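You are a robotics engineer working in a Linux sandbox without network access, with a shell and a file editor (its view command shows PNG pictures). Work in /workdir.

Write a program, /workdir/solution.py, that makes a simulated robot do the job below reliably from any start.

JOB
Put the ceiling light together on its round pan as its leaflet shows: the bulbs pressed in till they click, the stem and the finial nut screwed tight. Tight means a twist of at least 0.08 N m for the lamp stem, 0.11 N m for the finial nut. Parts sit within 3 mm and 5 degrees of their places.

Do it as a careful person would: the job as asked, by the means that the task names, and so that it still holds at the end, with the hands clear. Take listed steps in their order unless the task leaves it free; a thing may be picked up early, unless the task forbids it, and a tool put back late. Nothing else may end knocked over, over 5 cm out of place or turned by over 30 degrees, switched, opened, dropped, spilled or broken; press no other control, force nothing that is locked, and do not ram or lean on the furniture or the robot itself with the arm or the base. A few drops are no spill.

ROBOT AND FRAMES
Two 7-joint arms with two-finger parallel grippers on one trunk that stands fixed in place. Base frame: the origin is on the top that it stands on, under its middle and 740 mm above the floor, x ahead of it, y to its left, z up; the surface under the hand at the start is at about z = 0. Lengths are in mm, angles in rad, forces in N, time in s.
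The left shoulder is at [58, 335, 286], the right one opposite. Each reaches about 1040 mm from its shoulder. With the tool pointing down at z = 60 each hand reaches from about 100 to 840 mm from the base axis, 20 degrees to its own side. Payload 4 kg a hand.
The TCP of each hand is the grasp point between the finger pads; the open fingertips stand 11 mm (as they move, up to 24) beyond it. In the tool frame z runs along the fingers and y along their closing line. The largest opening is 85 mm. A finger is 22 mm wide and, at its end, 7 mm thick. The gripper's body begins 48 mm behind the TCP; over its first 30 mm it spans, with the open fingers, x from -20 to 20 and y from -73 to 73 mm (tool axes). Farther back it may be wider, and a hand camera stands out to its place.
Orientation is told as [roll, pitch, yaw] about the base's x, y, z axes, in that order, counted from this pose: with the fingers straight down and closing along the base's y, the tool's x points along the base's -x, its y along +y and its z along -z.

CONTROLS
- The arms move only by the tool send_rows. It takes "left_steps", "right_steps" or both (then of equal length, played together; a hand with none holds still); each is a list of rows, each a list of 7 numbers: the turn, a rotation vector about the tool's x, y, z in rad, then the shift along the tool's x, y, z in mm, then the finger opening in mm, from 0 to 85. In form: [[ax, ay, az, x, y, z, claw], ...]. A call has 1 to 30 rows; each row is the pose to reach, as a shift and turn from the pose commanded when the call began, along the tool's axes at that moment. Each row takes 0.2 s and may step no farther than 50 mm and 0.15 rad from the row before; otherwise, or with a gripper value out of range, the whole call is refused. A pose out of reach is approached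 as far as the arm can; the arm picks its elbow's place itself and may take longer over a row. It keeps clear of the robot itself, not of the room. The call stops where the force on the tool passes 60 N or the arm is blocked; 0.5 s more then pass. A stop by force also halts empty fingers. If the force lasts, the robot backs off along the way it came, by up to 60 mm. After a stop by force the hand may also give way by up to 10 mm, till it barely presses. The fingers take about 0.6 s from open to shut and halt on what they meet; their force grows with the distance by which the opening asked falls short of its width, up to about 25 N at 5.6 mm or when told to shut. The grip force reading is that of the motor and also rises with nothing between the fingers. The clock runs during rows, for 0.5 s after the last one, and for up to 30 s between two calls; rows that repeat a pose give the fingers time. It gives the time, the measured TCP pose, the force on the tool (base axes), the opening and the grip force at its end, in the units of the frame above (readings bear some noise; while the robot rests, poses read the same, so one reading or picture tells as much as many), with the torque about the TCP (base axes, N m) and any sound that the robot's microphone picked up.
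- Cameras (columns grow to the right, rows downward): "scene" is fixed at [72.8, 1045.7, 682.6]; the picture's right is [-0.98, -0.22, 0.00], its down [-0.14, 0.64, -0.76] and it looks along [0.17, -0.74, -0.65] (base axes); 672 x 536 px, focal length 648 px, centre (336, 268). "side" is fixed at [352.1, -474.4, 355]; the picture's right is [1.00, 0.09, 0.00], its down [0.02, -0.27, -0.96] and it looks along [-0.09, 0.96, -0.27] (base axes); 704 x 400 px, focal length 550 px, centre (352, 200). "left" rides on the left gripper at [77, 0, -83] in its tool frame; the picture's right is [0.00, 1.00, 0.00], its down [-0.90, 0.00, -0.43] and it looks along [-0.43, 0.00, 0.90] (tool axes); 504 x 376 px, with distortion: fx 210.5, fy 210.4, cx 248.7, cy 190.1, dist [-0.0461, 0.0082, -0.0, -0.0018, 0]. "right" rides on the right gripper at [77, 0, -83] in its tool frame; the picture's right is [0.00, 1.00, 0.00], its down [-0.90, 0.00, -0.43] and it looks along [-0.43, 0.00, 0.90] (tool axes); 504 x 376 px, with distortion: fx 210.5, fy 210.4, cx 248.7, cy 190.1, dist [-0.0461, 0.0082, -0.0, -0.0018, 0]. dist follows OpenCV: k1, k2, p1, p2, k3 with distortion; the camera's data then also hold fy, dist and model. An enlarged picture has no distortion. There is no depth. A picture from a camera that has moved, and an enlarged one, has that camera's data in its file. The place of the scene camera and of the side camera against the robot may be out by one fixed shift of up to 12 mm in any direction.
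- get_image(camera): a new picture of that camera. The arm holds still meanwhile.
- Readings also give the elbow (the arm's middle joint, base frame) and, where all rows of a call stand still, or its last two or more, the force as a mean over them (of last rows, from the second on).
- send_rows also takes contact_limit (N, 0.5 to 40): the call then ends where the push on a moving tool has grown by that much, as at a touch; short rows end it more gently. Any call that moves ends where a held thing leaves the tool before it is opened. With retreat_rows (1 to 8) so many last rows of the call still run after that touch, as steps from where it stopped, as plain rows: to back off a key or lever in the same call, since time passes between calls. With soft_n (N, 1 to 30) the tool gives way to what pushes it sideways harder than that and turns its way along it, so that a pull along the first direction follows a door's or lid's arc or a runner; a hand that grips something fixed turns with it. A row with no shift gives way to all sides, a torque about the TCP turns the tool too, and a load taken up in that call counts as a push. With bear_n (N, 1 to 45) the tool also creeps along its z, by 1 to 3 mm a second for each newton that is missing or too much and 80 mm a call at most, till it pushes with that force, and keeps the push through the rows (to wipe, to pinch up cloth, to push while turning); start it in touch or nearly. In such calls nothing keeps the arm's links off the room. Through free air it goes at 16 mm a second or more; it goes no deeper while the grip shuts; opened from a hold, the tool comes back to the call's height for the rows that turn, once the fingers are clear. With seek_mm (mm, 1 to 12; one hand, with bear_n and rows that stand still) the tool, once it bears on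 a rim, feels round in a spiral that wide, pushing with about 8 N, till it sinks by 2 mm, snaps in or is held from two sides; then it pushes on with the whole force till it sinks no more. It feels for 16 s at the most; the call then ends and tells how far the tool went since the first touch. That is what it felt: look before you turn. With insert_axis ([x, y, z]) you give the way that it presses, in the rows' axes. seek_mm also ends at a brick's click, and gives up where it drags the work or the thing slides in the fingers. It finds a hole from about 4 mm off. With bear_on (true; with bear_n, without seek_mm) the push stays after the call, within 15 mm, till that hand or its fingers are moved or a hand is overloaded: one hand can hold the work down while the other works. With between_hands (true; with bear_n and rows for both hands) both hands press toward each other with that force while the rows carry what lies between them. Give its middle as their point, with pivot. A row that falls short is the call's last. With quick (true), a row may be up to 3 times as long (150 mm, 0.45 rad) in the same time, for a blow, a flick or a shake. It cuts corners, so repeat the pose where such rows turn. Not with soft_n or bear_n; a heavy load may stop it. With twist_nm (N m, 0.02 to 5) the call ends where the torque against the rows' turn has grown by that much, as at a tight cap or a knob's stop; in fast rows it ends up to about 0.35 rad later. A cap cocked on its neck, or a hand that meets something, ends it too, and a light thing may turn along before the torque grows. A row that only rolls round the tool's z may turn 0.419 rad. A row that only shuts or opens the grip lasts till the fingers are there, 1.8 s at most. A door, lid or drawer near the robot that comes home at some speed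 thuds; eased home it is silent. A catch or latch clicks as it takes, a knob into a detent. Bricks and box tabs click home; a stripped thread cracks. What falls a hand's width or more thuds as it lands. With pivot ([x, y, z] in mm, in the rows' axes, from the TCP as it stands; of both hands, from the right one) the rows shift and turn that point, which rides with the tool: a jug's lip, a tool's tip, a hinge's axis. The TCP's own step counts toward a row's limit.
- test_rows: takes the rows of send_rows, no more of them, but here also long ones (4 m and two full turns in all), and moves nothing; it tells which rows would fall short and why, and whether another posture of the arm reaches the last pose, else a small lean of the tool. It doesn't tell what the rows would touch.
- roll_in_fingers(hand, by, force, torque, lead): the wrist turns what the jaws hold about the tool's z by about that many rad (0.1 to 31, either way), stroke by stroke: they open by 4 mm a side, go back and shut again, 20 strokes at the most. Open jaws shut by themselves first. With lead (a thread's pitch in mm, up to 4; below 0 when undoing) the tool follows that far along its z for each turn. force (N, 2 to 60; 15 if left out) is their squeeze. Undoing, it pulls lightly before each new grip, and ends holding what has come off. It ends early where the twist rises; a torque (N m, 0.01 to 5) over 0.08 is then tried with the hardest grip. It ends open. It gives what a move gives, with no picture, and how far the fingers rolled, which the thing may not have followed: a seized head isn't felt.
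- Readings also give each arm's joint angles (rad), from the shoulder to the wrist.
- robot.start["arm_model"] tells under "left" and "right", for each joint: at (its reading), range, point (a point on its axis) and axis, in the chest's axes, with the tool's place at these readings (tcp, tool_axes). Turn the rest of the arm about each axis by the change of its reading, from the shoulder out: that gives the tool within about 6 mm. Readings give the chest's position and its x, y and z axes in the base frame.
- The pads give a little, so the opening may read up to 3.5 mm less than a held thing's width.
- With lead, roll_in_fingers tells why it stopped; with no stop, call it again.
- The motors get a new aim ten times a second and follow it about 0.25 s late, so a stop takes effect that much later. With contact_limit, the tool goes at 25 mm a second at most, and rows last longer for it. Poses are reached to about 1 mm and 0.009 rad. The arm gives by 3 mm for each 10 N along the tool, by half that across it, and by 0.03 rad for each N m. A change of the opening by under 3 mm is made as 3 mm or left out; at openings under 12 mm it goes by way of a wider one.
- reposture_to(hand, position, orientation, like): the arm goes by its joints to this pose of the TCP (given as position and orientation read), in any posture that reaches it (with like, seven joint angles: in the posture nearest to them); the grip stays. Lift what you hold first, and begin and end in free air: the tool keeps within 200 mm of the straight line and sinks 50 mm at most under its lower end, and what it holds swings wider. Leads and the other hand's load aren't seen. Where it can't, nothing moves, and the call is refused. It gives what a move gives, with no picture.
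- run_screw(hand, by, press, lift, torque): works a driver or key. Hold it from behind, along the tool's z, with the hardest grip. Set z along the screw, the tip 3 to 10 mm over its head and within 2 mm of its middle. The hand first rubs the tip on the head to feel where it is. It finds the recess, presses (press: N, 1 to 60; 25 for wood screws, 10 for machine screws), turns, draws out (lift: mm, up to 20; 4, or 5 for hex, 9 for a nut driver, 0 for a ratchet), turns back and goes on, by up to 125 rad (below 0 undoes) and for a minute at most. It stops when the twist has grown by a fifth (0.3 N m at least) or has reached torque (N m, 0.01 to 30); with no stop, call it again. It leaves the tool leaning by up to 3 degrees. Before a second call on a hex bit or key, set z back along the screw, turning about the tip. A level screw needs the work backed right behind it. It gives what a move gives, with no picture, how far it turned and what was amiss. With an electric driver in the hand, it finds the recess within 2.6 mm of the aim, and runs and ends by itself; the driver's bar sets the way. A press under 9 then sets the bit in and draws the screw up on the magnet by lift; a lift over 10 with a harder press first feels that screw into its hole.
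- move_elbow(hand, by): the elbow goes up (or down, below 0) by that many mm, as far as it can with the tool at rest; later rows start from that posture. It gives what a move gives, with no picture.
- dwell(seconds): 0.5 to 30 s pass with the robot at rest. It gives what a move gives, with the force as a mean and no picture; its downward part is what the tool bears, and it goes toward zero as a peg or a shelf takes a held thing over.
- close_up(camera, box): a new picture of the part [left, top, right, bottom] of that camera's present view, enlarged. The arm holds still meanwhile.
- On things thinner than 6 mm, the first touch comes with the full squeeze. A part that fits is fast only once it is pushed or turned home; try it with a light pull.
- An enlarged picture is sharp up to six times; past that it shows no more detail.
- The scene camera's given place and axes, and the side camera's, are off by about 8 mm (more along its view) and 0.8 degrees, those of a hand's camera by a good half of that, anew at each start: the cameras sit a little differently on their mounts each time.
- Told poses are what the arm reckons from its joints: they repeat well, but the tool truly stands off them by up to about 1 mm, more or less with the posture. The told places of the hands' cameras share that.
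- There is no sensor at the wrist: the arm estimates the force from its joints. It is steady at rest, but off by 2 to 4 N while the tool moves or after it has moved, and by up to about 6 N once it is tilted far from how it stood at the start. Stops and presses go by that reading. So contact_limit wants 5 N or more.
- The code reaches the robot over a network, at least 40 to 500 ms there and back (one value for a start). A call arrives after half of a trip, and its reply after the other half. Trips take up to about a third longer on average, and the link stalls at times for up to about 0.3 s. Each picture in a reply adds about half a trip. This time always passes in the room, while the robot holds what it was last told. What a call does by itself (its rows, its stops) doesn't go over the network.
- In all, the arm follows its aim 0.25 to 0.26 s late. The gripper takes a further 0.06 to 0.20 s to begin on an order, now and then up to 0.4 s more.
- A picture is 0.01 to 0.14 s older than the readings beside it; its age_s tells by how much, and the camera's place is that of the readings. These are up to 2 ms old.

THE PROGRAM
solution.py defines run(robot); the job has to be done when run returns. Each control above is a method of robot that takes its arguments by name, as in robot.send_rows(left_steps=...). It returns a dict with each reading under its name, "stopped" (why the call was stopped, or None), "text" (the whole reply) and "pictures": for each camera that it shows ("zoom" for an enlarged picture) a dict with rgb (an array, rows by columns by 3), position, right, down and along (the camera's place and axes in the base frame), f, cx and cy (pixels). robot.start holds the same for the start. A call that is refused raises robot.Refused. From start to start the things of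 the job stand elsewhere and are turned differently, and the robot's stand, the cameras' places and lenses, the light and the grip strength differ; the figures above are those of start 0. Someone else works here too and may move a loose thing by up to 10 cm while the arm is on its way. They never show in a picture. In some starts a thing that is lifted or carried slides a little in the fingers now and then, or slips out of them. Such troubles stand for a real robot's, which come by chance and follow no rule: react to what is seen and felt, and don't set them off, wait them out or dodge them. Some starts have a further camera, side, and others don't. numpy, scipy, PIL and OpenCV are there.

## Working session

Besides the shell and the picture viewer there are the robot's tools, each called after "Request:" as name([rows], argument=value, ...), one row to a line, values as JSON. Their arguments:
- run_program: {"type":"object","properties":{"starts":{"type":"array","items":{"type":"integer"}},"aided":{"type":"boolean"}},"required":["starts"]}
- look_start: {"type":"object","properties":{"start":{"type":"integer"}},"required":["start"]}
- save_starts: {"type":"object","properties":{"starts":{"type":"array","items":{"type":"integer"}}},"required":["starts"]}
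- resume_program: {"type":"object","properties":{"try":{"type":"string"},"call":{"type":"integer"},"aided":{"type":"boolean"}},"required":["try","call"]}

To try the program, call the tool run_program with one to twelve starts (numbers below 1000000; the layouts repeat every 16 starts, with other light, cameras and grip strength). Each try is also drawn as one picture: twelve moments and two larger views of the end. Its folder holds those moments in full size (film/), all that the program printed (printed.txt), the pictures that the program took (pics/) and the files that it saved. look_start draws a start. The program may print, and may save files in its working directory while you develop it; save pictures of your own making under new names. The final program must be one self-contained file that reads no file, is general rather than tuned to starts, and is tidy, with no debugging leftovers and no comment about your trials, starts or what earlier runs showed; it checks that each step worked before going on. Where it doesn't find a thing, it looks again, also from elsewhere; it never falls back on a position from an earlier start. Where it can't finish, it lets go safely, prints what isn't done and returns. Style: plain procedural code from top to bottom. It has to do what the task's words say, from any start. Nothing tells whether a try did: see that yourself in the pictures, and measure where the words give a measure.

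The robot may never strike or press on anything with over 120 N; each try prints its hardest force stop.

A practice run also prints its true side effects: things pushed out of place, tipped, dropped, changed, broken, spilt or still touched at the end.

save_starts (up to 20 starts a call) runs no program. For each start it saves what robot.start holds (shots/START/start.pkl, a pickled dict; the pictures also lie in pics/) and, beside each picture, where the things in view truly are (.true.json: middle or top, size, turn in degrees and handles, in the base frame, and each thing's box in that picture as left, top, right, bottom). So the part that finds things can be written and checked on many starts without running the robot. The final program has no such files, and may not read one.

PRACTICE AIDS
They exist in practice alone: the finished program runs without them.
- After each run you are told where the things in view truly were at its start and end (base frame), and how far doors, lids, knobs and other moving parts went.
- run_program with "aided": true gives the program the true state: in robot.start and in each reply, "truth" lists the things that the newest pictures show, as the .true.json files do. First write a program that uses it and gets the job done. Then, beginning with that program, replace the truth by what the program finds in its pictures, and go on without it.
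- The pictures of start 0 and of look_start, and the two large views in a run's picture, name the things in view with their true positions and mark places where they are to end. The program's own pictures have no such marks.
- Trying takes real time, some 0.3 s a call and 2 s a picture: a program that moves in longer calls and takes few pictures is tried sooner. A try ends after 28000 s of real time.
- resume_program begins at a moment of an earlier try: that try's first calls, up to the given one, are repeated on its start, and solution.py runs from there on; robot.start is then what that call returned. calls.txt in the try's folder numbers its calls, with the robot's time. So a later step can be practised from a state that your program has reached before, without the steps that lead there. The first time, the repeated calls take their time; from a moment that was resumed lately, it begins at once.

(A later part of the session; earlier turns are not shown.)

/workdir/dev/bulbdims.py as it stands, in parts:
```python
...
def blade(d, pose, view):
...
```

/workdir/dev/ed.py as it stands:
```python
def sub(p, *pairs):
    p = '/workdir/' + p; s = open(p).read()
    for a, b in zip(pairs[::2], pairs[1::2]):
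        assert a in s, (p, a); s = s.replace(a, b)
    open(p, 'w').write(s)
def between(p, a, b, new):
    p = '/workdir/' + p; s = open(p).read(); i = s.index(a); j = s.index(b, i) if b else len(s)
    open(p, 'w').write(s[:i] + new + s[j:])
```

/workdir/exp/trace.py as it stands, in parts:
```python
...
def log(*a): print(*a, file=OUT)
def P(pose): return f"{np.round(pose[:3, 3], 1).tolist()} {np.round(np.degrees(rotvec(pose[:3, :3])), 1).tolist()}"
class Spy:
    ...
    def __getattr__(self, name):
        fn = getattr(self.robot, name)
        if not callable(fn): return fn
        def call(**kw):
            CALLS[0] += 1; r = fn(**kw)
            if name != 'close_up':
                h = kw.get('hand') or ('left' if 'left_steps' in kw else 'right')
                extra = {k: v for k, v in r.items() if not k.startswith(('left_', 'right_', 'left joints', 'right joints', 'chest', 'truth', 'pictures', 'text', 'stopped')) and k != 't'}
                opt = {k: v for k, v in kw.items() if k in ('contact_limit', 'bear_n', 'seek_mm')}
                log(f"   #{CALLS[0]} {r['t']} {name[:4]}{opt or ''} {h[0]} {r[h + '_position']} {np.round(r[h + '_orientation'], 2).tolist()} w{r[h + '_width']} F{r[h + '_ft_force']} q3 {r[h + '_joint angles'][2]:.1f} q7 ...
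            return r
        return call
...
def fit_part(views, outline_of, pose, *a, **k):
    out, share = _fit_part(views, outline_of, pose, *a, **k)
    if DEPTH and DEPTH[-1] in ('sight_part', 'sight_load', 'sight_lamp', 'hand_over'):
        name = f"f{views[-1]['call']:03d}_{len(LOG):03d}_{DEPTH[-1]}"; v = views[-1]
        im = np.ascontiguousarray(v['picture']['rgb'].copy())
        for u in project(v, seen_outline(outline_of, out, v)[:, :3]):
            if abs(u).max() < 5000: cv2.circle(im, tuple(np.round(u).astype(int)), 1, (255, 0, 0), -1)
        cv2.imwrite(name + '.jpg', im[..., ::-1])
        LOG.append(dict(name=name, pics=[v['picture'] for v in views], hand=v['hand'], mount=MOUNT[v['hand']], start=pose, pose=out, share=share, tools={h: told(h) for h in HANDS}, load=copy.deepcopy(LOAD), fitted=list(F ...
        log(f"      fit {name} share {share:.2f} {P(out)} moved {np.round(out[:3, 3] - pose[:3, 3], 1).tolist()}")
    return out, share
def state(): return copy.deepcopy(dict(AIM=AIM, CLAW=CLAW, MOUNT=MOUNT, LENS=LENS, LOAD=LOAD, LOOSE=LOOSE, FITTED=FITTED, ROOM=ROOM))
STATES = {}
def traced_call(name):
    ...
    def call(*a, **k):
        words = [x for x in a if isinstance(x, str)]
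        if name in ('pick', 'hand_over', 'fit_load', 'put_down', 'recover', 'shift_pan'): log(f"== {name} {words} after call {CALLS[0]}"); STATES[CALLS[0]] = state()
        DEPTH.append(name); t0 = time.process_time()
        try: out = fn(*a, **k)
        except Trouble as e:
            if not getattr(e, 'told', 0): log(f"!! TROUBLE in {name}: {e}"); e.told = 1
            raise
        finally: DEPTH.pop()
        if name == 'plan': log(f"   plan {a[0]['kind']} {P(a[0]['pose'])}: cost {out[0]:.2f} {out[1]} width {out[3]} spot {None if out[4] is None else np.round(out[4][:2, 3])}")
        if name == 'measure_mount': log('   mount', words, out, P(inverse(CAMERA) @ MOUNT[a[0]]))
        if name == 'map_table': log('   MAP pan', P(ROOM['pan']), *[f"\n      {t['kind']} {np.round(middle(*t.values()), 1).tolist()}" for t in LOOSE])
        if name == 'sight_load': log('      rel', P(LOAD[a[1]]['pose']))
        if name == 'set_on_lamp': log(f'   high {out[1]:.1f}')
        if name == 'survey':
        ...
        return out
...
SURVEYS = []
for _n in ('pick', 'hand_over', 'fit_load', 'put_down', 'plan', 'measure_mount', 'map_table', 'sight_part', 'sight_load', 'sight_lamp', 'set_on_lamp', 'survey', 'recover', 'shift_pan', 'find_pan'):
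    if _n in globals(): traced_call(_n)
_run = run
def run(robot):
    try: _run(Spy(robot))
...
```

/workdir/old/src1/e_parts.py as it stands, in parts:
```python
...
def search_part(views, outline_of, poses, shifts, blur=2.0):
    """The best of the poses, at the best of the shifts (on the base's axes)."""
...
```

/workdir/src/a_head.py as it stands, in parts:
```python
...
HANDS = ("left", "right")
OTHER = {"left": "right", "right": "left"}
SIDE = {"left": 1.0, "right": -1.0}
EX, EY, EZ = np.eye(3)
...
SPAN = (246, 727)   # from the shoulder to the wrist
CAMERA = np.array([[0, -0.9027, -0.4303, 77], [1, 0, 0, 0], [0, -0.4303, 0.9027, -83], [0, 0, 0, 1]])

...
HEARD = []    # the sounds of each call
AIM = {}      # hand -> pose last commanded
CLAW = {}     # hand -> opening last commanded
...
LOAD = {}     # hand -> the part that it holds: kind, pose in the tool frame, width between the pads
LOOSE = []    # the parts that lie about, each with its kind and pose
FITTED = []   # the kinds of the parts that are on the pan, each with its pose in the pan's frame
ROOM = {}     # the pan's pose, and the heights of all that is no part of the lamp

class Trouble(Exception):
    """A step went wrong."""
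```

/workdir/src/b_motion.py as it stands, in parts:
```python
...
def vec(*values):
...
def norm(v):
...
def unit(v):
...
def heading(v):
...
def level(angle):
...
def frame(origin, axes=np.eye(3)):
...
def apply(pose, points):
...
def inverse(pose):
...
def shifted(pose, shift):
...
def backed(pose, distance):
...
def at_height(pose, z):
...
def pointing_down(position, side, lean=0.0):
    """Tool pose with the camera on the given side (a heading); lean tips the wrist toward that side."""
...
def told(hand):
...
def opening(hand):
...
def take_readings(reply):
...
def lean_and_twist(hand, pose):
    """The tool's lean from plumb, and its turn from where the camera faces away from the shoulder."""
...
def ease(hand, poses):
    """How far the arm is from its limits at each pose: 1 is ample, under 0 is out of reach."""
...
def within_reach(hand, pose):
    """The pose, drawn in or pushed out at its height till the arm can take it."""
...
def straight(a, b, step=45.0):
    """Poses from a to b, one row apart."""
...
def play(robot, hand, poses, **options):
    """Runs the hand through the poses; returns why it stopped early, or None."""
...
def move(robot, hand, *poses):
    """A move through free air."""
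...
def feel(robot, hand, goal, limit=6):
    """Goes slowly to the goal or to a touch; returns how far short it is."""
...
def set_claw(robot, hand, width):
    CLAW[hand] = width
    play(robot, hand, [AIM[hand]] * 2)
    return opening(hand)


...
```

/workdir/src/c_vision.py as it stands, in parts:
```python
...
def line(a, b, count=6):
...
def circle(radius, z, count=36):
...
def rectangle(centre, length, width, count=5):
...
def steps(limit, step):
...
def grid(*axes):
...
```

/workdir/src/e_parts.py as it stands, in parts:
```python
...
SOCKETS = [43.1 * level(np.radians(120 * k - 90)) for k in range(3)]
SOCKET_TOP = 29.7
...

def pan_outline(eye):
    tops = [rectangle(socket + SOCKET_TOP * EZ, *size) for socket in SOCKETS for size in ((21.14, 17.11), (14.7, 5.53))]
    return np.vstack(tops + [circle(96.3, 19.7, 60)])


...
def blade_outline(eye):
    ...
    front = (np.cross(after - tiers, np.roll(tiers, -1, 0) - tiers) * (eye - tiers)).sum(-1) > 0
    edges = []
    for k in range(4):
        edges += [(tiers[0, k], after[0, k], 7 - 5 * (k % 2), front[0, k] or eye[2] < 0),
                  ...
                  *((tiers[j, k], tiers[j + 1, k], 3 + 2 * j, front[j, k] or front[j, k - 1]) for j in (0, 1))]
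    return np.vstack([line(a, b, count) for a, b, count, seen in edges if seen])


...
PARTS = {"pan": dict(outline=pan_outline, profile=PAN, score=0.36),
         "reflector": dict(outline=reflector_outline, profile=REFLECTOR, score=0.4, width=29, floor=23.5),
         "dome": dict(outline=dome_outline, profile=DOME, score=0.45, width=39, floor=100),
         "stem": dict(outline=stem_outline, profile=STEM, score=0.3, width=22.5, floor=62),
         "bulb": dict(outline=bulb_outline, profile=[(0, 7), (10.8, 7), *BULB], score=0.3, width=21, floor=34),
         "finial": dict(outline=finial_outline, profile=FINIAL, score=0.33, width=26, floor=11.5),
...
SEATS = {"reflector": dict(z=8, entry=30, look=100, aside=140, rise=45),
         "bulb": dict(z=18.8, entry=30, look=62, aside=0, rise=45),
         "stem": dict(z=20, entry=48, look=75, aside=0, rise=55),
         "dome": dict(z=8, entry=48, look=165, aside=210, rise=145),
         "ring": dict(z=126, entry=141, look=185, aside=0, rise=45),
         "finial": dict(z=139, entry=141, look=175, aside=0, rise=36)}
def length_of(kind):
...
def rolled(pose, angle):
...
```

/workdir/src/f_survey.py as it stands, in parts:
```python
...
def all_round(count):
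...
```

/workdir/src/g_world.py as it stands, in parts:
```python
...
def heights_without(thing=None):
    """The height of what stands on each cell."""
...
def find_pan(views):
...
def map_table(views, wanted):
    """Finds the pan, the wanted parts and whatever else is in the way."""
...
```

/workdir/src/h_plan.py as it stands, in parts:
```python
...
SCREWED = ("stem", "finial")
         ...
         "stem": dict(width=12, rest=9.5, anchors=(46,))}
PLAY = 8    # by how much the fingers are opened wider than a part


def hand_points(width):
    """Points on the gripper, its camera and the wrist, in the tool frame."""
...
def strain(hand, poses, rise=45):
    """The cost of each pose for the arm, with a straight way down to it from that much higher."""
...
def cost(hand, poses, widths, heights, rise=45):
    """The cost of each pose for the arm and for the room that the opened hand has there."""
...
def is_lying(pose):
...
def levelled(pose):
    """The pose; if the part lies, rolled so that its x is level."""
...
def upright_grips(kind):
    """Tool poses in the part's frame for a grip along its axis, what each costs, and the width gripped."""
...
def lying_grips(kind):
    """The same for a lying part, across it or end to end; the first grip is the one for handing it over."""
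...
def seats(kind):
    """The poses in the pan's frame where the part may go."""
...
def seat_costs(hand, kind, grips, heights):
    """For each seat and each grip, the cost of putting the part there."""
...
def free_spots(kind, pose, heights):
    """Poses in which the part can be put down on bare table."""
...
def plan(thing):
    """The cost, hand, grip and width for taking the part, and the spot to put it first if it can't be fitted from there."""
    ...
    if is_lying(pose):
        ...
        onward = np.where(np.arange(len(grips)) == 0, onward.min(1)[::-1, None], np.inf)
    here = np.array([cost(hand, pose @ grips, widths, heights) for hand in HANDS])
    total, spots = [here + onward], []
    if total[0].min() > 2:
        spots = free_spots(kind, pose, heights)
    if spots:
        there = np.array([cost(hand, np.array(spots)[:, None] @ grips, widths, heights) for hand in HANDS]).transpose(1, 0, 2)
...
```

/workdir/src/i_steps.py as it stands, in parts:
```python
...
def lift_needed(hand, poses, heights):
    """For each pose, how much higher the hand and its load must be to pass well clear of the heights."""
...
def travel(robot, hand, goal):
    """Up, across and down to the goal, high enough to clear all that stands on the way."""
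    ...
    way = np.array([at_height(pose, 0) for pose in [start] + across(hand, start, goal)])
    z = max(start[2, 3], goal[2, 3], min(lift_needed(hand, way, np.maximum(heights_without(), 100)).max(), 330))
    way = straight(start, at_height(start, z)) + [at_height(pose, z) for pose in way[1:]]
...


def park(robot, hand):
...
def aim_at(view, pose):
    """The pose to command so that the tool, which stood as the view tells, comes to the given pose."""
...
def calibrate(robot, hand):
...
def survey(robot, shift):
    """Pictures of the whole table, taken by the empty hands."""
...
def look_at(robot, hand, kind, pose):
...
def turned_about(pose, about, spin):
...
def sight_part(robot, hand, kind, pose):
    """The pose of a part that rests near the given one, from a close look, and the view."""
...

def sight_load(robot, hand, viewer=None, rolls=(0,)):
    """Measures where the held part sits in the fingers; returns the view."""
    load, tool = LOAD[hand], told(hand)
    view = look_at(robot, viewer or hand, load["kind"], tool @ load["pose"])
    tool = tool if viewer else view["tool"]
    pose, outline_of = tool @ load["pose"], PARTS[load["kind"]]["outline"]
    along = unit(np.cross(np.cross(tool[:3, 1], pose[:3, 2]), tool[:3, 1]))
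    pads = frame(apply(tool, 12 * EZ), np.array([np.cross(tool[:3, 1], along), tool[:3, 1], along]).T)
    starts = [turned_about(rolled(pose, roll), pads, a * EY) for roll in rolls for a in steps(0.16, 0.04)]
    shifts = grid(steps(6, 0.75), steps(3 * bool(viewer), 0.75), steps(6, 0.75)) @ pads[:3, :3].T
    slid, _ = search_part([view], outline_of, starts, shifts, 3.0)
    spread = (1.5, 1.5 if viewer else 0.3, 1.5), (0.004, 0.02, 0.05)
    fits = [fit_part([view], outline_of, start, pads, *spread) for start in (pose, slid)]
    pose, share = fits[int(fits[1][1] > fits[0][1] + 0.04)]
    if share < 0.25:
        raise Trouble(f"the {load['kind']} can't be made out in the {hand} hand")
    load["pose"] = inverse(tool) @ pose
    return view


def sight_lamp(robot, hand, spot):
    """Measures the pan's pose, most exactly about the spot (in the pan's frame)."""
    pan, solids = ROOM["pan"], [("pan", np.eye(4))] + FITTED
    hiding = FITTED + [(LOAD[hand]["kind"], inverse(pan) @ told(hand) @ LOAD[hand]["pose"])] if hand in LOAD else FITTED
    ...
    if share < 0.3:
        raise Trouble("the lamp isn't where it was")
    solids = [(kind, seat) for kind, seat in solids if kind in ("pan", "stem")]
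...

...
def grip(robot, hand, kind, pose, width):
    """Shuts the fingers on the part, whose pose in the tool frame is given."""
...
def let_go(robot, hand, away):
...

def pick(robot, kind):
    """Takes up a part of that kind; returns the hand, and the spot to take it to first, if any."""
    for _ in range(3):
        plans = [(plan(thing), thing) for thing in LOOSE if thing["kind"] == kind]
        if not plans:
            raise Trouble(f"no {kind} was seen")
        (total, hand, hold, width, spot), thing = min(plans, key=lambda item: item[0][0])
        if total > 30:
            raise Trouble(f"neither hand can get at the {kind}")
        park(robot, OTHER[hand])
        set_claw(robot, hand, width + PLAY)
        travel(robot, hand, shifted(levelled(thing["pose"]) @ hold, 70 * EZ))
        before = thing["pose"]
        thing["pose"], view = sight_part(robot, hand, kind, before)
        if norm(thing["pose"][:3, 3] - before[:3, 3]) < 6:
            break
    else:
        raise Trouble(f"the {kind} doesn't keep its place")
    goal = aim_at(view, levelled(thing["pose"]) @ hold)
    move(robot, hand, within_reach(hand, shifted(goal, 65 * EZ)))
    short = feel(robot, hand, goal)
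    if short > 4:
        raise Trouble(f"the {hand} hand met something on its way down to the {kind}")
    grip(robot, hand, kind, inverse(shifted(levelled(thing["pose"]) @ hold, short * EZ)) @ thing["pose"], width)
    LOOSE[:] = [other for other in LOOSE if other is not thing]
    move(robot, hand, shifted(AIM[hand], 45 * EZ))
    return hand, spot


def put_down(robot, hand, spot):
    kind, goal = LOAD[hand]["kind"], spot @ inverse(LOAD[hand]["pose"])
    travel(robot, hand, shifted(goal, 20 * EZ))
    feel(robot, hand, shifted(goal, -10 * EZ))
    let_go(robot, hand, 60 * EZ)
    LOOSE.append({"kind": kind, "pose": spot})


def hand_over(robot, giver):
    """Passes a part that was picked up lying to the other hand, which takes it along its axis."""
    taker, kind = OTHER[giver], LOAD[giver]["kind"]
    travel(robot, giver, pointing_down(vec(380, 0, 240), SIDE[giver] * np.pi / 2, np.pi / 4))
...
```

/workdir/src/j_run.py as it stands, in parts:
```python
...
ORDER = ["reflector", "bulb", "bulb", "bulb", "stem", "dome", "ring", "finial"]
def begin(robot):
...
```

View /workdir/view/a.png

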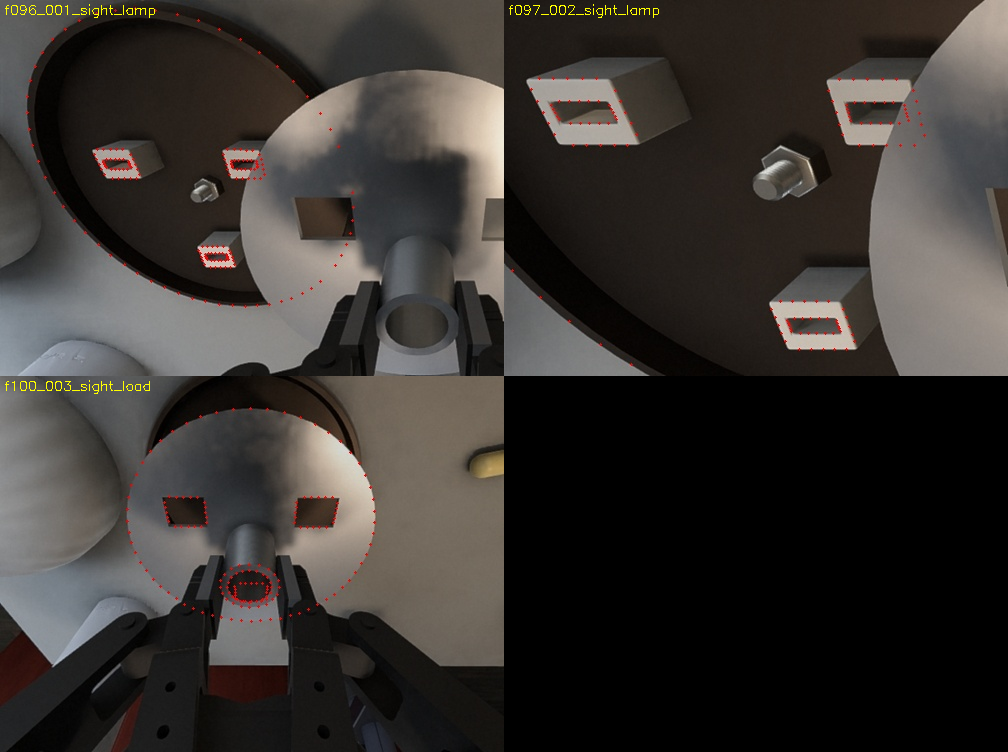

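```bash
cd /workdir && python3 - <<'E'
exec(open('dev/ed.py').read())
sub('src/e_parts.py', "    edges = []\n    for k in range(4):", "    edges = []\n    for k in range(4):",
 "    return np.vstack([line(a, b, count) for a, b, count, seen in edges if seen])",
 "    return np.vstack([line(a, b, count * int(seen)) for a, b, count, seen in edges])",
 '''def pan_outline(eye):
    tops = [rectangle(socket + SOCKET_TOP * EZ, *size) for socket in SOCKETS for size in ((21.14, 17.11), (14.7, 5.53))]
    return np.vstack(tops + [circle(96.3, 19.7, 60)])
''', '''def slots_outline(eye):
    return np.vstack([rectangle(socket + SOCKET_TOP * EZ, 14.7, 5.53) for socket in SOCKETS] + [circle(96.3, 19.7, 60)])


def pan_outline(eye):
    return np.vstack([rectangle(socket + SOCKET_TOP * EZ, 21.14, 17.11) for socket in SOCKETS] + [slots_outline(eye)])
''')
sub('src/a_head.py', 'ROOM = {}     # the pan', 'MISSED = []   # the tool poses at which a part could not be taken\nROOM = {}     # the pan')
sub('src/b_motion.py', '''    CLAW[hand] = width
    play(robot, hand, [AIM[hand]] * 2)
    return opening(hand)''', '''    """Opens or shuts the fingers; a change too small for the gripper is made by way of a wider opening."""
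    for CLAW[hand] in [min(85, width + PLAY)] * int(0.3 < abs(width - CLAW[hand]) < 3.5) + [width]:
        play(robot, hand, [AIM[hand]] * 2)
    return opening(hand)''')
sub('src/h_plan.py', "PLAY = 8    # by how much the fingers are opened wider than a part\n", "",
 '''    here = np.array([cost(hand, pose @ grips, widths, heights) for hand in HANDS])
''', '''    here = np.array([cost(hand, pose @ grips, widths, heights) for hand in HANDS])
    for missed in MISSED:
        offsets = inverse(missed) @ pose @ grips
        here += 4 * ((norm(offsets[:, :3, 3]) < 15) & (abs(offsets[:, 1, 1]) > 0.9))
''')
sub('src/a_head.py', "CAMERA = np", "PLAY = 7            # by how much the fingers are opened wider than a part\nCAMERA = np")

between('src/i_steps.py', 'def sight_load(', 'def sight_lamp(', '''def sight_load(robot, hand, viewer=None, rolls=(0,)):
    """Measures where the held part sits in the fingers; returns the view, and whether the part has tilted there.
    Its roll is measured only where several rolls are given to choose from."""
    load, tool = LOAD[hand], told(hand)
    view = look_at(robot, viewer or hand, load["kind"], tool @ load["pose"])
    tool = tool if viewer else view["tool"]
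    pose, outline_of = tool @ load["pose"], PARTS[load["kind"]]["outline"]
    along = unit(np.cross(np.cross(tool[:3, 1], pose[:3, 2]), tool[:3, 1]))
    pads = frame(apply(tool, 12 * EZ), np.array([np.cross(tool[:3, 1], along), tool[:3, 1], along]).T)
    shifts, fits = grid(steps(6, 0.75), steps(3 * bool(viewer), 0.75), steps(6, 0.75)) @ pads[:3, :3].T, []
    for tilts, give in (([0], 0.02 if viewer else 0.004), (steps(0.2, 0.04), 0.02)):
        starts = [turned_about(rolled(pose, roll), pads, tilt * EY) for roll in rolls for tilt in tilts]
        start, _ = search_part([view], outline_of, starts, shifts[::1 + 2 * bool(viewer and len(tilts) > 1)], 3.0)
        spread = (1.5, 1.5 if viewer else 0.3, 1.5), (0.004, give, 0.05 * (len(rolls) > 1))
        fits += [fit_part([view], outline_of, near, pads, *spread) for near in [start] + [pose] * (len(tilts) == 1)]
    best = int(np.argmax([fits[0][1], fits[1][1] + 0.02, fits[2][1] - 0.06]))
    if fits[best][1] < 0.25:
        raise Trouble(f"the {load['kind']} can't be made out in the {hand} hand")
    load["pose"] = inverse(tool) @ fits[best][0]
    return view, norm(np.cross(pose[:3, 2], fits[best][0][:3, 2])) > 0.035


''')
between('src/i_steps.py', 'def pick(', None, '''def pick(robot, kind):
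    """Takes up a part of that kind; returns the hand, and the spot to take it to first, if any."""
    for _ in range(3):
        plans = [(plan(thing), thing) for thing in LOOSE if thing["kind"] == kind]
        if not plans:
            raise Trouble(f"no {kind} was seen")
        (total, hand, hold, width, spot), thing = min(plans, key=lambda item: item[0][0])
        if total > 30:
            raise Trouble(f"neither hand can get at the {kind}")
        park(robot, OTHER[hand])
        set_claw(robot, hand, width + PLAY)
        travel(robot, hand, shifted(levelled(thing["pose"]) @ hold, 70 * EZ))
        before = thing["pose"]
        thing["pose"], view = sight_part(robot, hand, kind, before)
        if norm(thing["pose"][:3, 3] - before[:3, 3]) < 6:
            break
    else:
        raise Trouble(f"the {kind} doesn't keep its place")
    tool = levelled(thing["pose"]) @ hold
    goal = aim_at(view, tool)
    move(robot, hand, within_reach(hand, shifted(goal, 65 * EZ)))
    short = feel(robot, hand, goal)
    MISSED.append(tool)
    if short > 4:
        raise Trouble(f"the {hand} hand met something on its way down to the {kind}")
    grip(robot, hand, kind, inverse(shifted(tool, short * EZ)) @ tool @ inverse(hold), width)
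    MISSED.pop()
    LOOSE[:] = [other for other in LOOSE if other is not thing]
    move(robot, hand, shifted(AIM[hand], 45 * EZ))
    return hand, spot


def put_down(robot, hand, spot=None):
    """Sets the held part on the table: on the spot, or else where there is room."""
    load, heights = LOAD[hand], heights_without()
    spots = free_spots(load["kind"], AIM[hand] @ load["pose"], heights) if spot is None else [spot]
    spots = np.array([rolled(spot, a) for spot in spots for a in all_round(24 if is_lying(spot) else 1)])
    goals = spots @ inverse(load["pose"])
    best = np.argmin(cost(hand, goals, load["width"], heights) + 2.5 * norm(lean_and_twist(hand, goals)[0]))
    park(robot, OTHER[hand])
    travel(robot, hand, shifted(goals[best], 20 * EZ))
    feel(robot, hand, shifted(goals[best], -10 * EZ))
    let_go(robot, hand, 60 * EZ)
    LOOSE.append({"kind": load["kind"], "pose": spots[best]})


def meeting_pose(hand):
    return pointing_down(vec(380, 0, 240), SIDE[hand] * np.pi / 2, np.pi / 4)


def hand_over(robot, giver):
    """Passes a part that was picked up lying to the other hand, which takes it along its axis."""
    taker, kind = OTHER[giver], LOAD[giver]["kind"]
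    travel(robot, giver, meeting_pose(giver))
    tool = sight_load(robot, giver, rolls=all_round(48)[:24 if kind == "bulb" else 1])[0]["tool"]
    held, (grips, extra, widths) = tool @ LOAD[giver]["pose"], upright_grips(kind)
    grips = shifted(grips, max(0, apply(inverse(held), apply(tool, 14 * EZ))[2] + 13 - PARTS[kind]["floor"]) * EZ)
    body = hand_points(widths[0] + 14)
    gaps = cKDTree(apply(tool, hand_points(widths[0]))).query([apply(pose, body[body[:, 2] < -10]) for pose in held @ grips])[0]
    total = seat_costs(taker, kind, grips, heights_without()).min(0) + extra + np.clip(20 - gaps.min(1), 0, None) / 2
    total += strain(taker, held @ grips, 0) + strain(taker, shifted(held @ grips, 70 * held[:3, 2]), 0)
    hold = grips[np.argmin(total + 0.2 * abs((held @ grips)[:, :3, 1] @ tool[:3, 1]))]
    set_claw(robot, taker, widths[0] + 14)
    travel(robot, taker, shifted(held @ hold, 70 * held[:3, 2]))
    view, outline_of = look_at(robot, taker, kind, held), PARTS[kind]["outline"]
    seen, _ = search_part([view], outline_of, [held], grid(steps(5, 0.5), steps(5, 0.5), [0]) @ view["camera"][:3, :3].T, 3.0)
    seen, share = fit_part([view], outline_of, seen, seen @ frame(length_of(kind) / 2 * EZ), (1, 1, 1), (0.01, 0.01, 0))
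    if share < 0.25:
        raise Trouble(f"the {taker} camera can't make out the {kind}")
    goal = aim_at(view, seen @ hold)
    move(robot, taker, shifted(goal, 35 * held[:3, 2]))
    short = feel(robot, taker, goal)
    if short > 4:
        raise Trouble(f"the hands didn't meet at the {kind}")
    grip(robot, taker, kind, inverse(shifted(hold, short * EZ)), widths[0])
    let_go(robot, giver, -60 * tool[:3, 2])
    sight_load(robot, taker, giver, rolls=steps(0.3 * (kind == "bulb"), 0.1))
    LOAD[taker]["shown"] = True
    park(robot, giver)


def show_load(robot, hand):
    """Holds a bulb out to the other hand's camera, since its own can't see the blade."""
    viewer = OTHER[hand]
    held = meeting_pose(viewer) @ inverse(next(lying_grips("bulb"))[0])
    poses = np.array([rolled(held, a) for a in all_round(24)]) @ inverse(LOAD[hand]["pose"])
    travel(robot, hand, poses[np.argmin(strain(hand, poses, 0))])
    travel(robot, viewer, backed(meeting_pose(viewer), 60))
    sight_load(robot, hand, viewer, rolls=all_round(48)[:24])
    LOAD[hand]["shown"] = True
    park(robot, viewer)


# ---------------------------------------------------------------- fitting a part to the lamp

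def hover(robot, hand, seat):
    """Brings the held part over its seat, and measures the pan and the part there; returns the last view."""
    load = LOAD[hand]
    kind, way = load["kind"], SEATS[load["kind"]]
    lookout = tool_for(hand, seat, way["look"])
    if way["aside"]:
        sides = np.array([shifted(lookout, aside * lookout[:3, 1]) for aside in (way["aside"], -way["aside"])])
        lifts = lift_needed(hand, sides, heights_without())
        sides = np.array([within_reach(hand, shifted(side, lift * EZ)) for side, lift in zip(sides, lifts)])
        lookout = sides[np.argmin(lifts / 50 - ease(hand, sides))]
    travel(robot, hand, lookout)
    sight_lamp(robot, hand, at_height(seat, 140 if way["entry"] > 100 else SOCKET_TOP)[:3, 3])
    if way["aside"]:
        travel(robot, hand, tool_for(hand, seat, way["look"]))
    rolls = steps(0.1 * (kind == "reflector"), 0.05)
    view, tilted = sight_load(robot, hand, rolls=rolls)
    if tilted and kind == "bulb":
        raise Trouble("the bulb has moved in the fingers")
    if kind == "reflector":
        move(robot, hand, aim_at(view, tool_for(hand, seat, way["entry"] + 4)))
        view = sight_load(robot, hand, rolls=rolls)[0]
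        ROOM["pan"], _ = fit_part([view], slots_outline, ROOM["pan"], ROOM["pan"], (1, 1, 0.5), (0.002, 0.002, 0.015), (4, 3, 2))
    return view


def tool_for(hand, seat, z):
    """The tool's pose with its load over the seat, at that height."""
    return ROOM["pan"] @ at_height(seat, z) @ inverse(LOAD[hand]["pose"])


def set_on_lamp(robot, hand, nudge):
    """Lowers the held part to its seat till it touches; returns the seat and how far above it the part is."""
    load = LOAD[hand]
    kind, way = load["kind"], SEATS[load["kind"]]
    totals = seat_costs(hand, kind, inverse(load["pose"])[None], heights_without())[:, 0]
    seat = seats(kind)[totals.argmin()]
    view = hover(robot, hand, seat)
    above, under = (aim_at(view, tool_for(hand, shifted(seat, nudge), z)) for z in (way["entry"] + 4, way["z"] - 6))
    move(robot, hand, within_reach(hand, at_height(above, AIM[hand][2, 3])), above)
    return seat, feel(robot, hand, under) - 6


def press_home(robot, hand):
    for limit in (18, 26):
        if "snap" not in HEARD:
            feel(robot, hand, shifted(AIM[hand], -9 * EZ), limit)
    return "snap" in HEARD


def screw_tight(robot, hand, torque):
    """Screws the part that stands on its thread; tells whether the twist rose to the torque."""
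    axis = ROOM["pan"][:3, 3] + AIM[hand][:3, 3] - told(hand)[:3, 3]
    del LOAD[hand]
    for _ in range(4):
        reply = take_readings(robot.roll_in_fingers(hand=hand, by=12.0, force=20, torque=torque, lead=1.5))
        AIM[hand], CLAW[hand] = told(hand), opening(hand)
        if reply["stopped"]:
            return "torque asked" in reply["stopped"]
        move(robot, hand, pointing_down(vec(*axis[:2], AIM[hand][2, 3]), heading(AIM[hand][:3, 0])))
    return False


def fit_load(robot, hand, attempt):
    """Puts the held part in its place on the lamp and makes sure of it; from the third attempt on it aims a little off."""
    kind = LOAD[hand]["kind"]
    park(robot, OTHER[hand])
    if not LOAD[hand].pop("shown", kind != "bulb"):
        show_load(robot, hand)
        del LOAD[hand]["shown"]
    HEARD.clear()
    seat, high = set_on_lamp(robot, hand, 0.7 * (attempt > 1) * level(2.2 * attempt))
    if high > (6 if kind == "ring" else 3.5):
        raise Trouble(f"the {kind} didn't go down into its place")
    if kind == "bulb" and not press_home(robot, hand):
        raise Trouble("the bulb didn't click")
    if kind in SCREWED:
        if not screw_tight(robot, hand, {"stem": 0.15, "finial": 0.18}[kind]):
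            raise Trouble(f"the {kind} didn't come tight")
        seat = at_height(seat, {"stem": 16, "finial": 134}[kind])
        move(robot, hand, within_reach(hand, shifted(AIM[hand], 70 * EZ)))
    else:
        let_go(robot, hand, 70 * EZ)
    FITTED.append((kind, seat))
    sight_lamp(robot, hand, seat[:3, 3])
    pose, _ = sight_part(robot, hand, kind, ROOM["pan"] @ seat)
    print(kind, np.round(apply(inverse(ROOM["pan"] @ seat), pose[:3, 3]), 1))
''')
sub('src/i_steps.py', "np.maximum(heights_without(), 100)", "np.maximum(heights_without(), 110)")
between('src/j_run.py', 'def run(', None, '''def work(robot, setbacks):
    """Does the next thing that the job needs."""
    kind = ORDER[len(FITTED)]
    if not LOAD:
        hand, spot = pick(robot, kind)
        if spot is not None:
            put_down(robot, hand, spot)
        return
    (hand, load), = LOAD.items()
    if abs(load["pose"][2, 2]) < 0.4:
        hand_over(robot, hand)
    else:
        fit_load(robot, hand, setbacks)


def back_off(robot):
    """Draws both hands clear of the work, an empty one first."""
    if len(LOAD) > 1:
        giver = next(iter(LOAD))
        let_go(robot, giver, -60 * AIM[giver][:3, 2])
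    for hand in sorted(HANDS, key=lambda hand: hand in LOAD):
        if hand not in LOAD and CLAW[hand] < 1:
            set_claw(robot, hand, 30)
        away = -AIM[hand][:3, 2] if hand not in LOAD and AIM[hand][2, 3] > 200 else EZ
        play(robot, hand, [within_reach(hand, pose) for pose in straight(AIM[hand], shifted(AIM[hand], 60 * away))])
        park(robot, hand)


def recover(robot, setbacks):
    """Backs off and looks at the table anew; a part that keeps giving trouble is put down to be taken afresh."""
    back_off(robot)
    if LOAD and setbacks % 4 == 0:
        put_down(robot, next(iter(LOAD)))
    shift = 30 * level(2.2 * setbacks)
    if not LOAD:
        map_table(survey(robot, shift), ORDER[len(FITTED):])
    elif ROOM.pop("lost", False):
        find_pan(survey(robot, shift))


def run(robot):
    begin(robot)
    for hand in HANDS:
        park(robot, hand)
    for hand in HANDS:
        calibrate(robot, hand)
    map_table(survey(robot, np.zeros(3)), ORDER)
    assemble(robot)


def assemble(robot):
    setbacks, troubled = 0, False
    while len(FITTED) < len(ORDER) and setbacks < 6:
        done = len(FITTED)
        try:
            if troubled:
                recover(robot, setbacks)
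            troubled = False
            work(robot, setbacks)
        except (Trouble, robot.Refused) as trouble:
            print(trouble)
            setbacks, troubled = setbacks + 1, True
        if len(FITTED) > done:
            setbacks = 0
    back_off(robot)
''')
sub('src/i_steps.py', '''        raise Trouble("the lamp isn't where it was")''', '''        ROOM["lost"] = True
        raise Trouble("the lamp isn't where it was")''')
sub('exp/trace.py', "if not callable(fn): return fn", "if not callable(fn) or name == 'Refused': return fn",
  "LOAD=LOAD, LOOSE=LOOSE,", "LOAD=LOAD, LOOSE=LOOSE, MISSED=MISSED,",
  "'sight_lamp', 'hand_over'):\n        name", "'sight_lamp', 'hand_over', 'hover'):\n        name",
  "'recover', 'shift_pan', 'find_pan'):", "'recover', 'shift_pan', 'find_pan', 'hover', 'show_load'):",
  "log('      rel', P(LOAD[a[1]]['pose']))", "log('      rel', P(LOAD[a[1]]['pose']), 'TILTED' * bool(out[1]))")
E
python3 build.py exp/trace.py && python3 -c "import solution" && cat build.py
```

```text
import sys, glob
parts = sorted(glob.glob('/workdir/src/*.py')) + ['/workdir/' + a for a in sys.argv[1:]]
open('/workdir/solution.py', 'w').write(''.join(open(p).read() for p in parts))
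import py_compile; py_compile.compile('/workdir/solution.py', cfile='/tmp/x.pyc', doraise=True)
```

Request:
run_program(starts=[33,34,35,36,39,40])

```text
start 33: the program ran to its end; ended at 400 s after 191 calls; force stops 0; side effects: light bulb2 is still touched; picture: runs/023_start33/film.png
truly, at the start (base frame, mm): lamp pan middle [290.0, 113.0, 15.0], turned -88.0 degrees; reflector middle [216.0, -137.0, 20.0], turned 134.0 degrees; dome shade middle [321.0, 357.0, 59.0], turned 14.0 degrees; trim ring middle [442.0, 202.0, 4.0], turned -64.0 degrees; light bulb middle [391.0, 167.0, 11.0], turned 13.0 degrees; light bulb middle [542.0, -161.0, 11.0], turned -30.0 degrees; light bulb middle [473.0, 12.0, 11.0], turned 105.0 degrees; lamp stem middle [464.0, 70.0, 68.0], turned -86.0 degrees; finial nut middle [469.0, 396.0, 13.0], turned 142.0 degrees; bulb block middle [420.0, -90.0, 9.0], turned -90.0 degrees; stem block middle [464.0, 70.0, 13.0], turned -86.0 degrees; leaflet middle [619.0, 110.0, 133.0], turned -90.0 degrees; sign post middle [355.0, -320.0, 47.0], turned -90.0 degrees
truly, at the end (base frame, mm): lamp pan middle [290.0, 113.0, 15.0], turned -88.0 degrees; reflector middle [290.0, 113.0, 28.0], turned -88.0 degrees; dome shade middle [321.0, 357.0, 59.0], turned 14.0 degrees; trim ring middle [442.0, 202.0, 4.0], turned -64.0 degrees; light bulb middle [391.0, 167.0, 11.0], turned 13.0 degrees; light bulb middle [260.0, -700.0, 488.0], turned 53.0 degrees; light bulb middle [473.0, 12.0, 11.0], turned 105.0 degrees; lamp stem middle [464.0, 70.0, 68.0], turned -86.0 degrees; finial nut middle [469.0, 396.0, 13.0], turned 142.0 degrees
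reflector [0.8 0.2 0.2]
the bulb has moved in the fingers
the bulb has moved in the fingers
it found no way there; nothing moved
it found no way there; nothing moved
it found no way there; nothing moved
it found no way there; nothing moved
CRASH  CALLS[0] += 1; r = fn(**kw)
                       ~~^^^^^^
           ~~~~~~~~~~~~^^
Refused: it found no way there; nothing moved

start 34: the program ran to its end; ended at 790 s after 338 calls; force stops 0; side effects: light bulb2 is still touched; picture: runs/023_start34/film.png
truly, at the start (base frame, mm): lamp pan middle [227.0, 103.0, 15.0], turned 10.0 degrees; reflector middle [209.0, -188.0, 20.0], turned 179.0 degrees; dome shade middle [276.0, 356.0, 59.0], turned 154.0 degrees; trim ring middle [430.0, 359.0, 4.0], turned 88.0 degrees; light bulb middle [412.0, -280.0, 11.0], turned 81.0 degrees; light bulb middle [508.0, -245.0, 11.0], turned 19.0 degrees; light bulb middle [430.0, -220.0, 11.0], turned 137.0 degrees; lamp stem middle [442.0, 30.0, 68.0], turned -94.0 degrees; finial nut middle [410.0, 124.0, 13.0], turned -22.0 degrees; leaflet middle [619.0, 110.0, 133.0], turned -90.0 degrees; bulb block middle [420.0, -90.0, 9.0], turned -90.0 degrees; stem block middle [442.0, 30.0, 13.0], turned -94.0 degrees; sign post middle [355.0, -320.0, 47.0], turned -90.0 degrees; ball cap middle [270.0, -325.0, 18.0], turned -90.0 degrees; zero tile middle [359.0, -408.0, 38.0], turned -90.0 degrees
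truly, at the end (base frame, mm): lamp pan middle [227.0, 103.0, 15.0], turned 10.0 degrees; reflector middle [227.0, 103.0, 28.0], turned 10.0 degrees; dome shade middle [276.0, 356.0, 59.0], turned 154.0 degrees; trim ring middle [430.0, 359.0, 4.0], turned 88.0 degrees; light bulb middle [412.0, -280.0, 11.0], turned 81.0 degrees; light bulb middle [259.0, 700.0, 301.0], turned -24.0 degrees; light bulb middle [502.0, 439.0, 11.0], turned -61.0 degrees; lamp stem middle [442.0, 30.0, 68.0], turned -94.0 degrees; finial nut middle [410.0, 124.0, 13.0], turned -22.0 degrees; three tile middle [359.0, -720.0, 38.0], turned -90.0 degrees; zero tile middle [359.0, -668.0, 38.0], turned -90.0 degrees; six tile middle [359.0, -772.0, 38.0], turned -90.0 degrees; two tile middle [359.0, -616.0, 38.0], turned -90.0 degrees; sign plinth middle [250.0, -590.0, 19.0], turned -90.0 degrees; dollar tile middle [359.0, -564.0, 38.0], turned -90.0 degrees; tile rack middle [360.0, -590.0, 8.0], turned -90.0 degrees
reflector [0.4 0.2 0.4]
the bulb has moved in the fingers
the bulb has moved in the fingers
the bulb has moved in the fingers
the bulb has moved in the fingers
the bulb has moved in the fingers
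the bulb has moved in the fingers

start 35: the program ran to its end; ended at 630 s after 323 calls; force stops 0; side effects: light bulb3 is still touched; picture: runs/023_start35/film.png
truly, at the start (base frame, mm): lamp pan middle [305.0, 10.0, 15.0], turned -90.0 degrees; reflector middle [247.0, -223.0, 20.0], turned -16.0 degrees; dome shade middle [384.0, 291.0, 59.0], turned -177.0 degrees; trim ring middle [477.0, 119.0, 4.0], turned -113.0 degrees; light bulb middle [465.0, -106.0, 11.0], turned 38.0 degrees; light bulb middle [382.0, -358.0, 11.0], turned -110.0 degrees; light bulb middle [368.0, -152.0, 11.0], turned 169.0 degrees; lamp stem middle [473.0, 1.0, 68.0], turned -97.0 degrees; finial nut middle [395.0, 148.0, 13.0], turned 59.0 degrees; leaflet middle [616.0, 0.0, 133.0], turned -90.0 degrees; bulb block middle [420.0, -190.0, 9.0], turned -90.0 degrees; stem block middle [473.0, 1.0, 13.0], turned -97.0 degrees; sign post middle [355.0, -420.0, 47.0], turned -90.0 degrees
truly, at the end (base frame, mm): lamp pan middle [305.0, 10.0, 15.0], turned -90.0 degrees; reflector middle [306.0, 10.0, 28.0], turned -90.0 degrees; dome shade middle [384.0, 291.0, 59.0], turned -177.0 degrees; trim ring middle [477.0, 119.0, 4.0], turned -113.0 degrees; light bulb middle [465.0, -106.0, 11.0], turned 38.0 degrees; light bulb middle [382.0, -358.0, 11.0], turned -110.0 degrees; light bulb middle [260.0, -700.0, 301.0], turned -82.0 degrees; lamp stem middle [473.0, 1.0, 68.0], turned -97.0 degrees; finial nut middle [395.0, 148.0, 13.0], turned 59.0 degrees; two tile middle [360.0, -716.0, 38.0], turned -90.0 degrees; dollar tile middle [360.0, -664.0, 38.0], turned -90.0 degrees; zero tile middle [360.0, -768.0, 38.0], turned -90.0 degrees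; sign plinth middle [250.0, -690.0, 19.0], turned -90.0 degrees; five tile middle [360.0, -612.0, 38.0], turned -90.0 degrees; three tile middle [360.0, -820.0, 38.0], turned -90.0 degrees; tile rack middle [360.0, -690.0, 8.0], turned -90.0 degrees
reflector [0.2 0.6 0.3]
the bulb has moved in the fingers
the bulb has moved in the fingers
the bulb has moved in the fingers
the bulb has moved in the fingers
the bulb has moved in the fingers
the bulb has moved in the fingers

start 36: the program ran to its end; ended at 1176 s after 493 calls; force stops 0; side effects: none; picture: runs/023_start36/film.png
truly, at the start (base frame, mm): lamp pan middle [277.0, 494.0, 15.0], turned -89.0 degrees; reflector middle [200.0, 301.0, 20.0], turned 87.0 degrees; dome shade middle [342.0, 776.0, 59.0], turned 92.0 degrees; trim ring middle [479.0, 582.0, 4.0], turned -105.0 degrees; light bulb middle [484.0, 300.0, 11.0], turned -17.0 degrees; light bulb middle [469.0, 402.0, 11.0], turned 63.0 degrees; light bulb middle [326.0, 300.0, 10.0], turned 175.0 degrees; lamp stem middle [439.0, 480.0, 68.0], turned -81.0 degrees; finial nut middle [411.0, 645.0, 13.0], turned 124.0 degrees; sign post middle [355.0, 80.0, 47.0], turned -90.0 degrees; zero tile middle [359.0, -8.0, 38.0], turned -90.0 degrees; nine tile middle [359.0, -60.0, 38.0], turned -90.0 degrees; stem block middle [439.0, 480.0, 13.0], turned -81.0 degrees; leaflet middle [619.0, 510.0, 133.0], turned -90.0 degrees; ball cap middle [270.0, 75.0, 18.0], turned -90.0 degrees; five tile middle [359.0, -112.0, 38.0], turned -90.0 degrees
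truly, at the end (base frame, mm): lamp pan middle [276.0, 497.0, 15.0], turned -97.0 degrees; reflector middle [276.0, 498.0, 28.0], turned -97.0 degrees; dome shade middle [276.0, 498.0, 67.0], turned 70.0 degrees; trim ring middle [276.0, 497.0, 130.0], turned -124.0 degrees; light bulb middle [234.0, 503.0, 50.0], turned 83.0 degrees; light bulb middle [293.0, 458.0, 50.0], turned -98.0 degrees; light bulb middle [302.0, 532.0, 50.0], turned -96.0 degrees; lamp stem middle [276.0, 497.0, 79.0], turned -72.0 degrees; finial nut middle [276.0, 497.0, 153.0], turned -101.0 degrees; stem block middle [438.0, 480.0, 13.0], turned -81.0 degrees; six tile middle [359.0, -372.0, 38.0], turned -90.0 degrees
reflector [-0.1 -0.1  0.5]
bulb [-0.2 -0.   0.6]
bulb [ 0.2 -0.   0.3]
bulb [0.2 0.4 0.8]
stem [0.2 0.9 1.4]
the dome didn't go down into its place
the dome didn't go down into its place
the dome didn't go down into its place
dome [-0.5  0.4 -0.2]
ring [-0.1 -0.3  0.3]
the left hand didn't get hold of the finial
finial [0.1 0.1 0.2]

start 39: the program ran to its end; ended at 991 s after 483 calls; force stops 0; side effects: light bulb3 is still touched; picture: runs/023_start39/film.png
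truly, at the start (base frame, mm): lamp pan middle [286.0, 137.0, 15.0], turned -92.0 degrees; reflector middle [267.0, -175.0, 20.0], turned -96.0 degrees; dome shade middle [263.0, 366.0, 59.0], turned -11.0 degrees; trim ring middle [446.0, 150.0, 4.0], turned 66.0 degrees; light bulb middle [521.0, -158.0, 11.0], turned 57.0 degrees; light bulb middle [357.0, -47.0, 11.0], turned -174.0 degrees; light bulb middle [101.0, 80.0, 11.0], turned 90.0 degrees; lamp stem middle [469.0, 37.0, 68.0], turned -81.0 degrees; finial nut middle [429.0, 311.0, 13.0], turned -30.0 degrees; bulb block middle [420.0, -90.0, 9.0], turned -90.0 degrees; stem block middle [469.0, 37.0, 13.0], turned -81.0 degrees; leaflet middle [611.0, 132.0, 133.0], turned -89.0 degrees; sign post middle [355.0, -320.0, 47.0], turned -90.0 degrees; ball cap middle [270.0, -325.0, 18.0], turned -90.0 degrees
truly, at the end (base frame, mm): lamp pan middle [286.0, 137.0, 15.0], turned -92.0 degrees; reflector middle [286.0, 137.0, 28.0], turned -91.0 degrees; dome shade middle [263.0, 366.0, 59.0], turned -11.0 degrees; trim ring middle [446.0, 150.0, 4.0], turned 66.0 degrees; light bulb middle [306.0, 99.0, 50.0], turned -92.0 degrees; light bulb middle [309.0, 174.0, 50.0], turned -93.0 degrees; light bulb middle [258.0, -698.0, 480.0], turned 30.0 degrees; lamp stem middle [469.0, 37.0, 68.0], turned -81.0 degrees; finial nut middle [429.0, 311.0, 13.0], turned -30.0 degrees
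reflector [0.4 0.2 0.2]
the bulb has moved in the fingers
bulb [0.  0.3 1.4]
the bulb has moved in the fingers
the bulb has moved in the fingers
the bulb has moved in the fingers
the bulb has moved in the fingers
bulb [-0.1 -0.1  1.1]
the bulb has moved in the fingers
the bulb has moved in the fingers
the bulb has moved in the fingers
it found no way there; nothing moved
it found no way there; nothing moved
it found no way there; nothing moved
CRASH  CALLS[0] += 1; r = fn(**kw)
                       ~~^^^^^^
           ~~~~~~~~~~~~^^
Refused: it found no way there; nothing moved

start 40: the program ran to its end; ended at 319 s after 191 calls; force stops 0; side effects: light bulb3 is still touched; picture: runs/023_start40/film.png
truly, at the start (base frame, mm): lamp pan middle [263.0, 149.0, 15.0], turned -89.0 degrees; dome shade middle [276.0, 365.0, 59.0], turned -173.0 degrees; trim ring middle [472.0, 382.0, 4.0], turned 91.0 degrees; light bulb middle [333.0, -242.0, 11.0], turned -156.0 degrees; light bulb middle [467.0, -255.0, 11.0], turned -67.0 degrees; light bulb middle [290.0, -80.0, 11.0], turned 24.0 degrees; lamp stem middle [444.0, 40.0, 68.0], turned -85.0 degrees; finial nut middle [449.0, 277.0, 13.0], turned -38.0 degrees; leaflet middle [614.0, 58.0, 133.0], turned -90.0 degrees; bulb block middle [420.0, -90.0, 9.0], turned -90.0 degrees; stem block middle [444.0, 40.0, 13.0], turned -85.0 degrees; sign post middle [355.0, -320.0, 47.0], turned -90.0 degrees; ball cap middle [270.0, -325.0, 18.0], turned -90.0 degrees; zero tile middle [359.0, -408.0, 38.0], turned -90.0 degrees
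truly, at the end (base frame, mm): lamp pan middle [263.0, 149.0, 15.0], turned -89.0 degrees; reflector middle [263.0, 149.0, 28.0], turned -89.0 degrees; dome shade middle [276.0, 365.0, 59.0], turned -173.0 degrees; trim ring middle [472.0, 382.0, 4.0], turned 91.0 degrees; light bulb middle [333.0, -242.0, 11.0], turned -156.0 degrees; light bulb middle [467.0, -255.0, 11.0], turned -67.0 degrees; light bulb middle [260.0, -700.0, 484.0], turned 39.0 degrees; lamp stem middle [444.0, 40.0, 68.0], turned -85.0 degrees; finial nut middle [449.0, 277.0, 13.0], turned -38.0 degrees
reflector [-0.3  0.2  0.1]
the bulb has moved in the fingers
the bulb has moved in the fingers
it found no way there; nothing moved
it found no way there; nothing moved
it found no way there; nothing moved
it found no way there; nothing moved
CRASH  CALLS[0] += 1; r = fn(**kw)
                       ~~^^^^^^
           ~~~~~~~~~~~~^^
Refused: it found no way there; nothing moved
```

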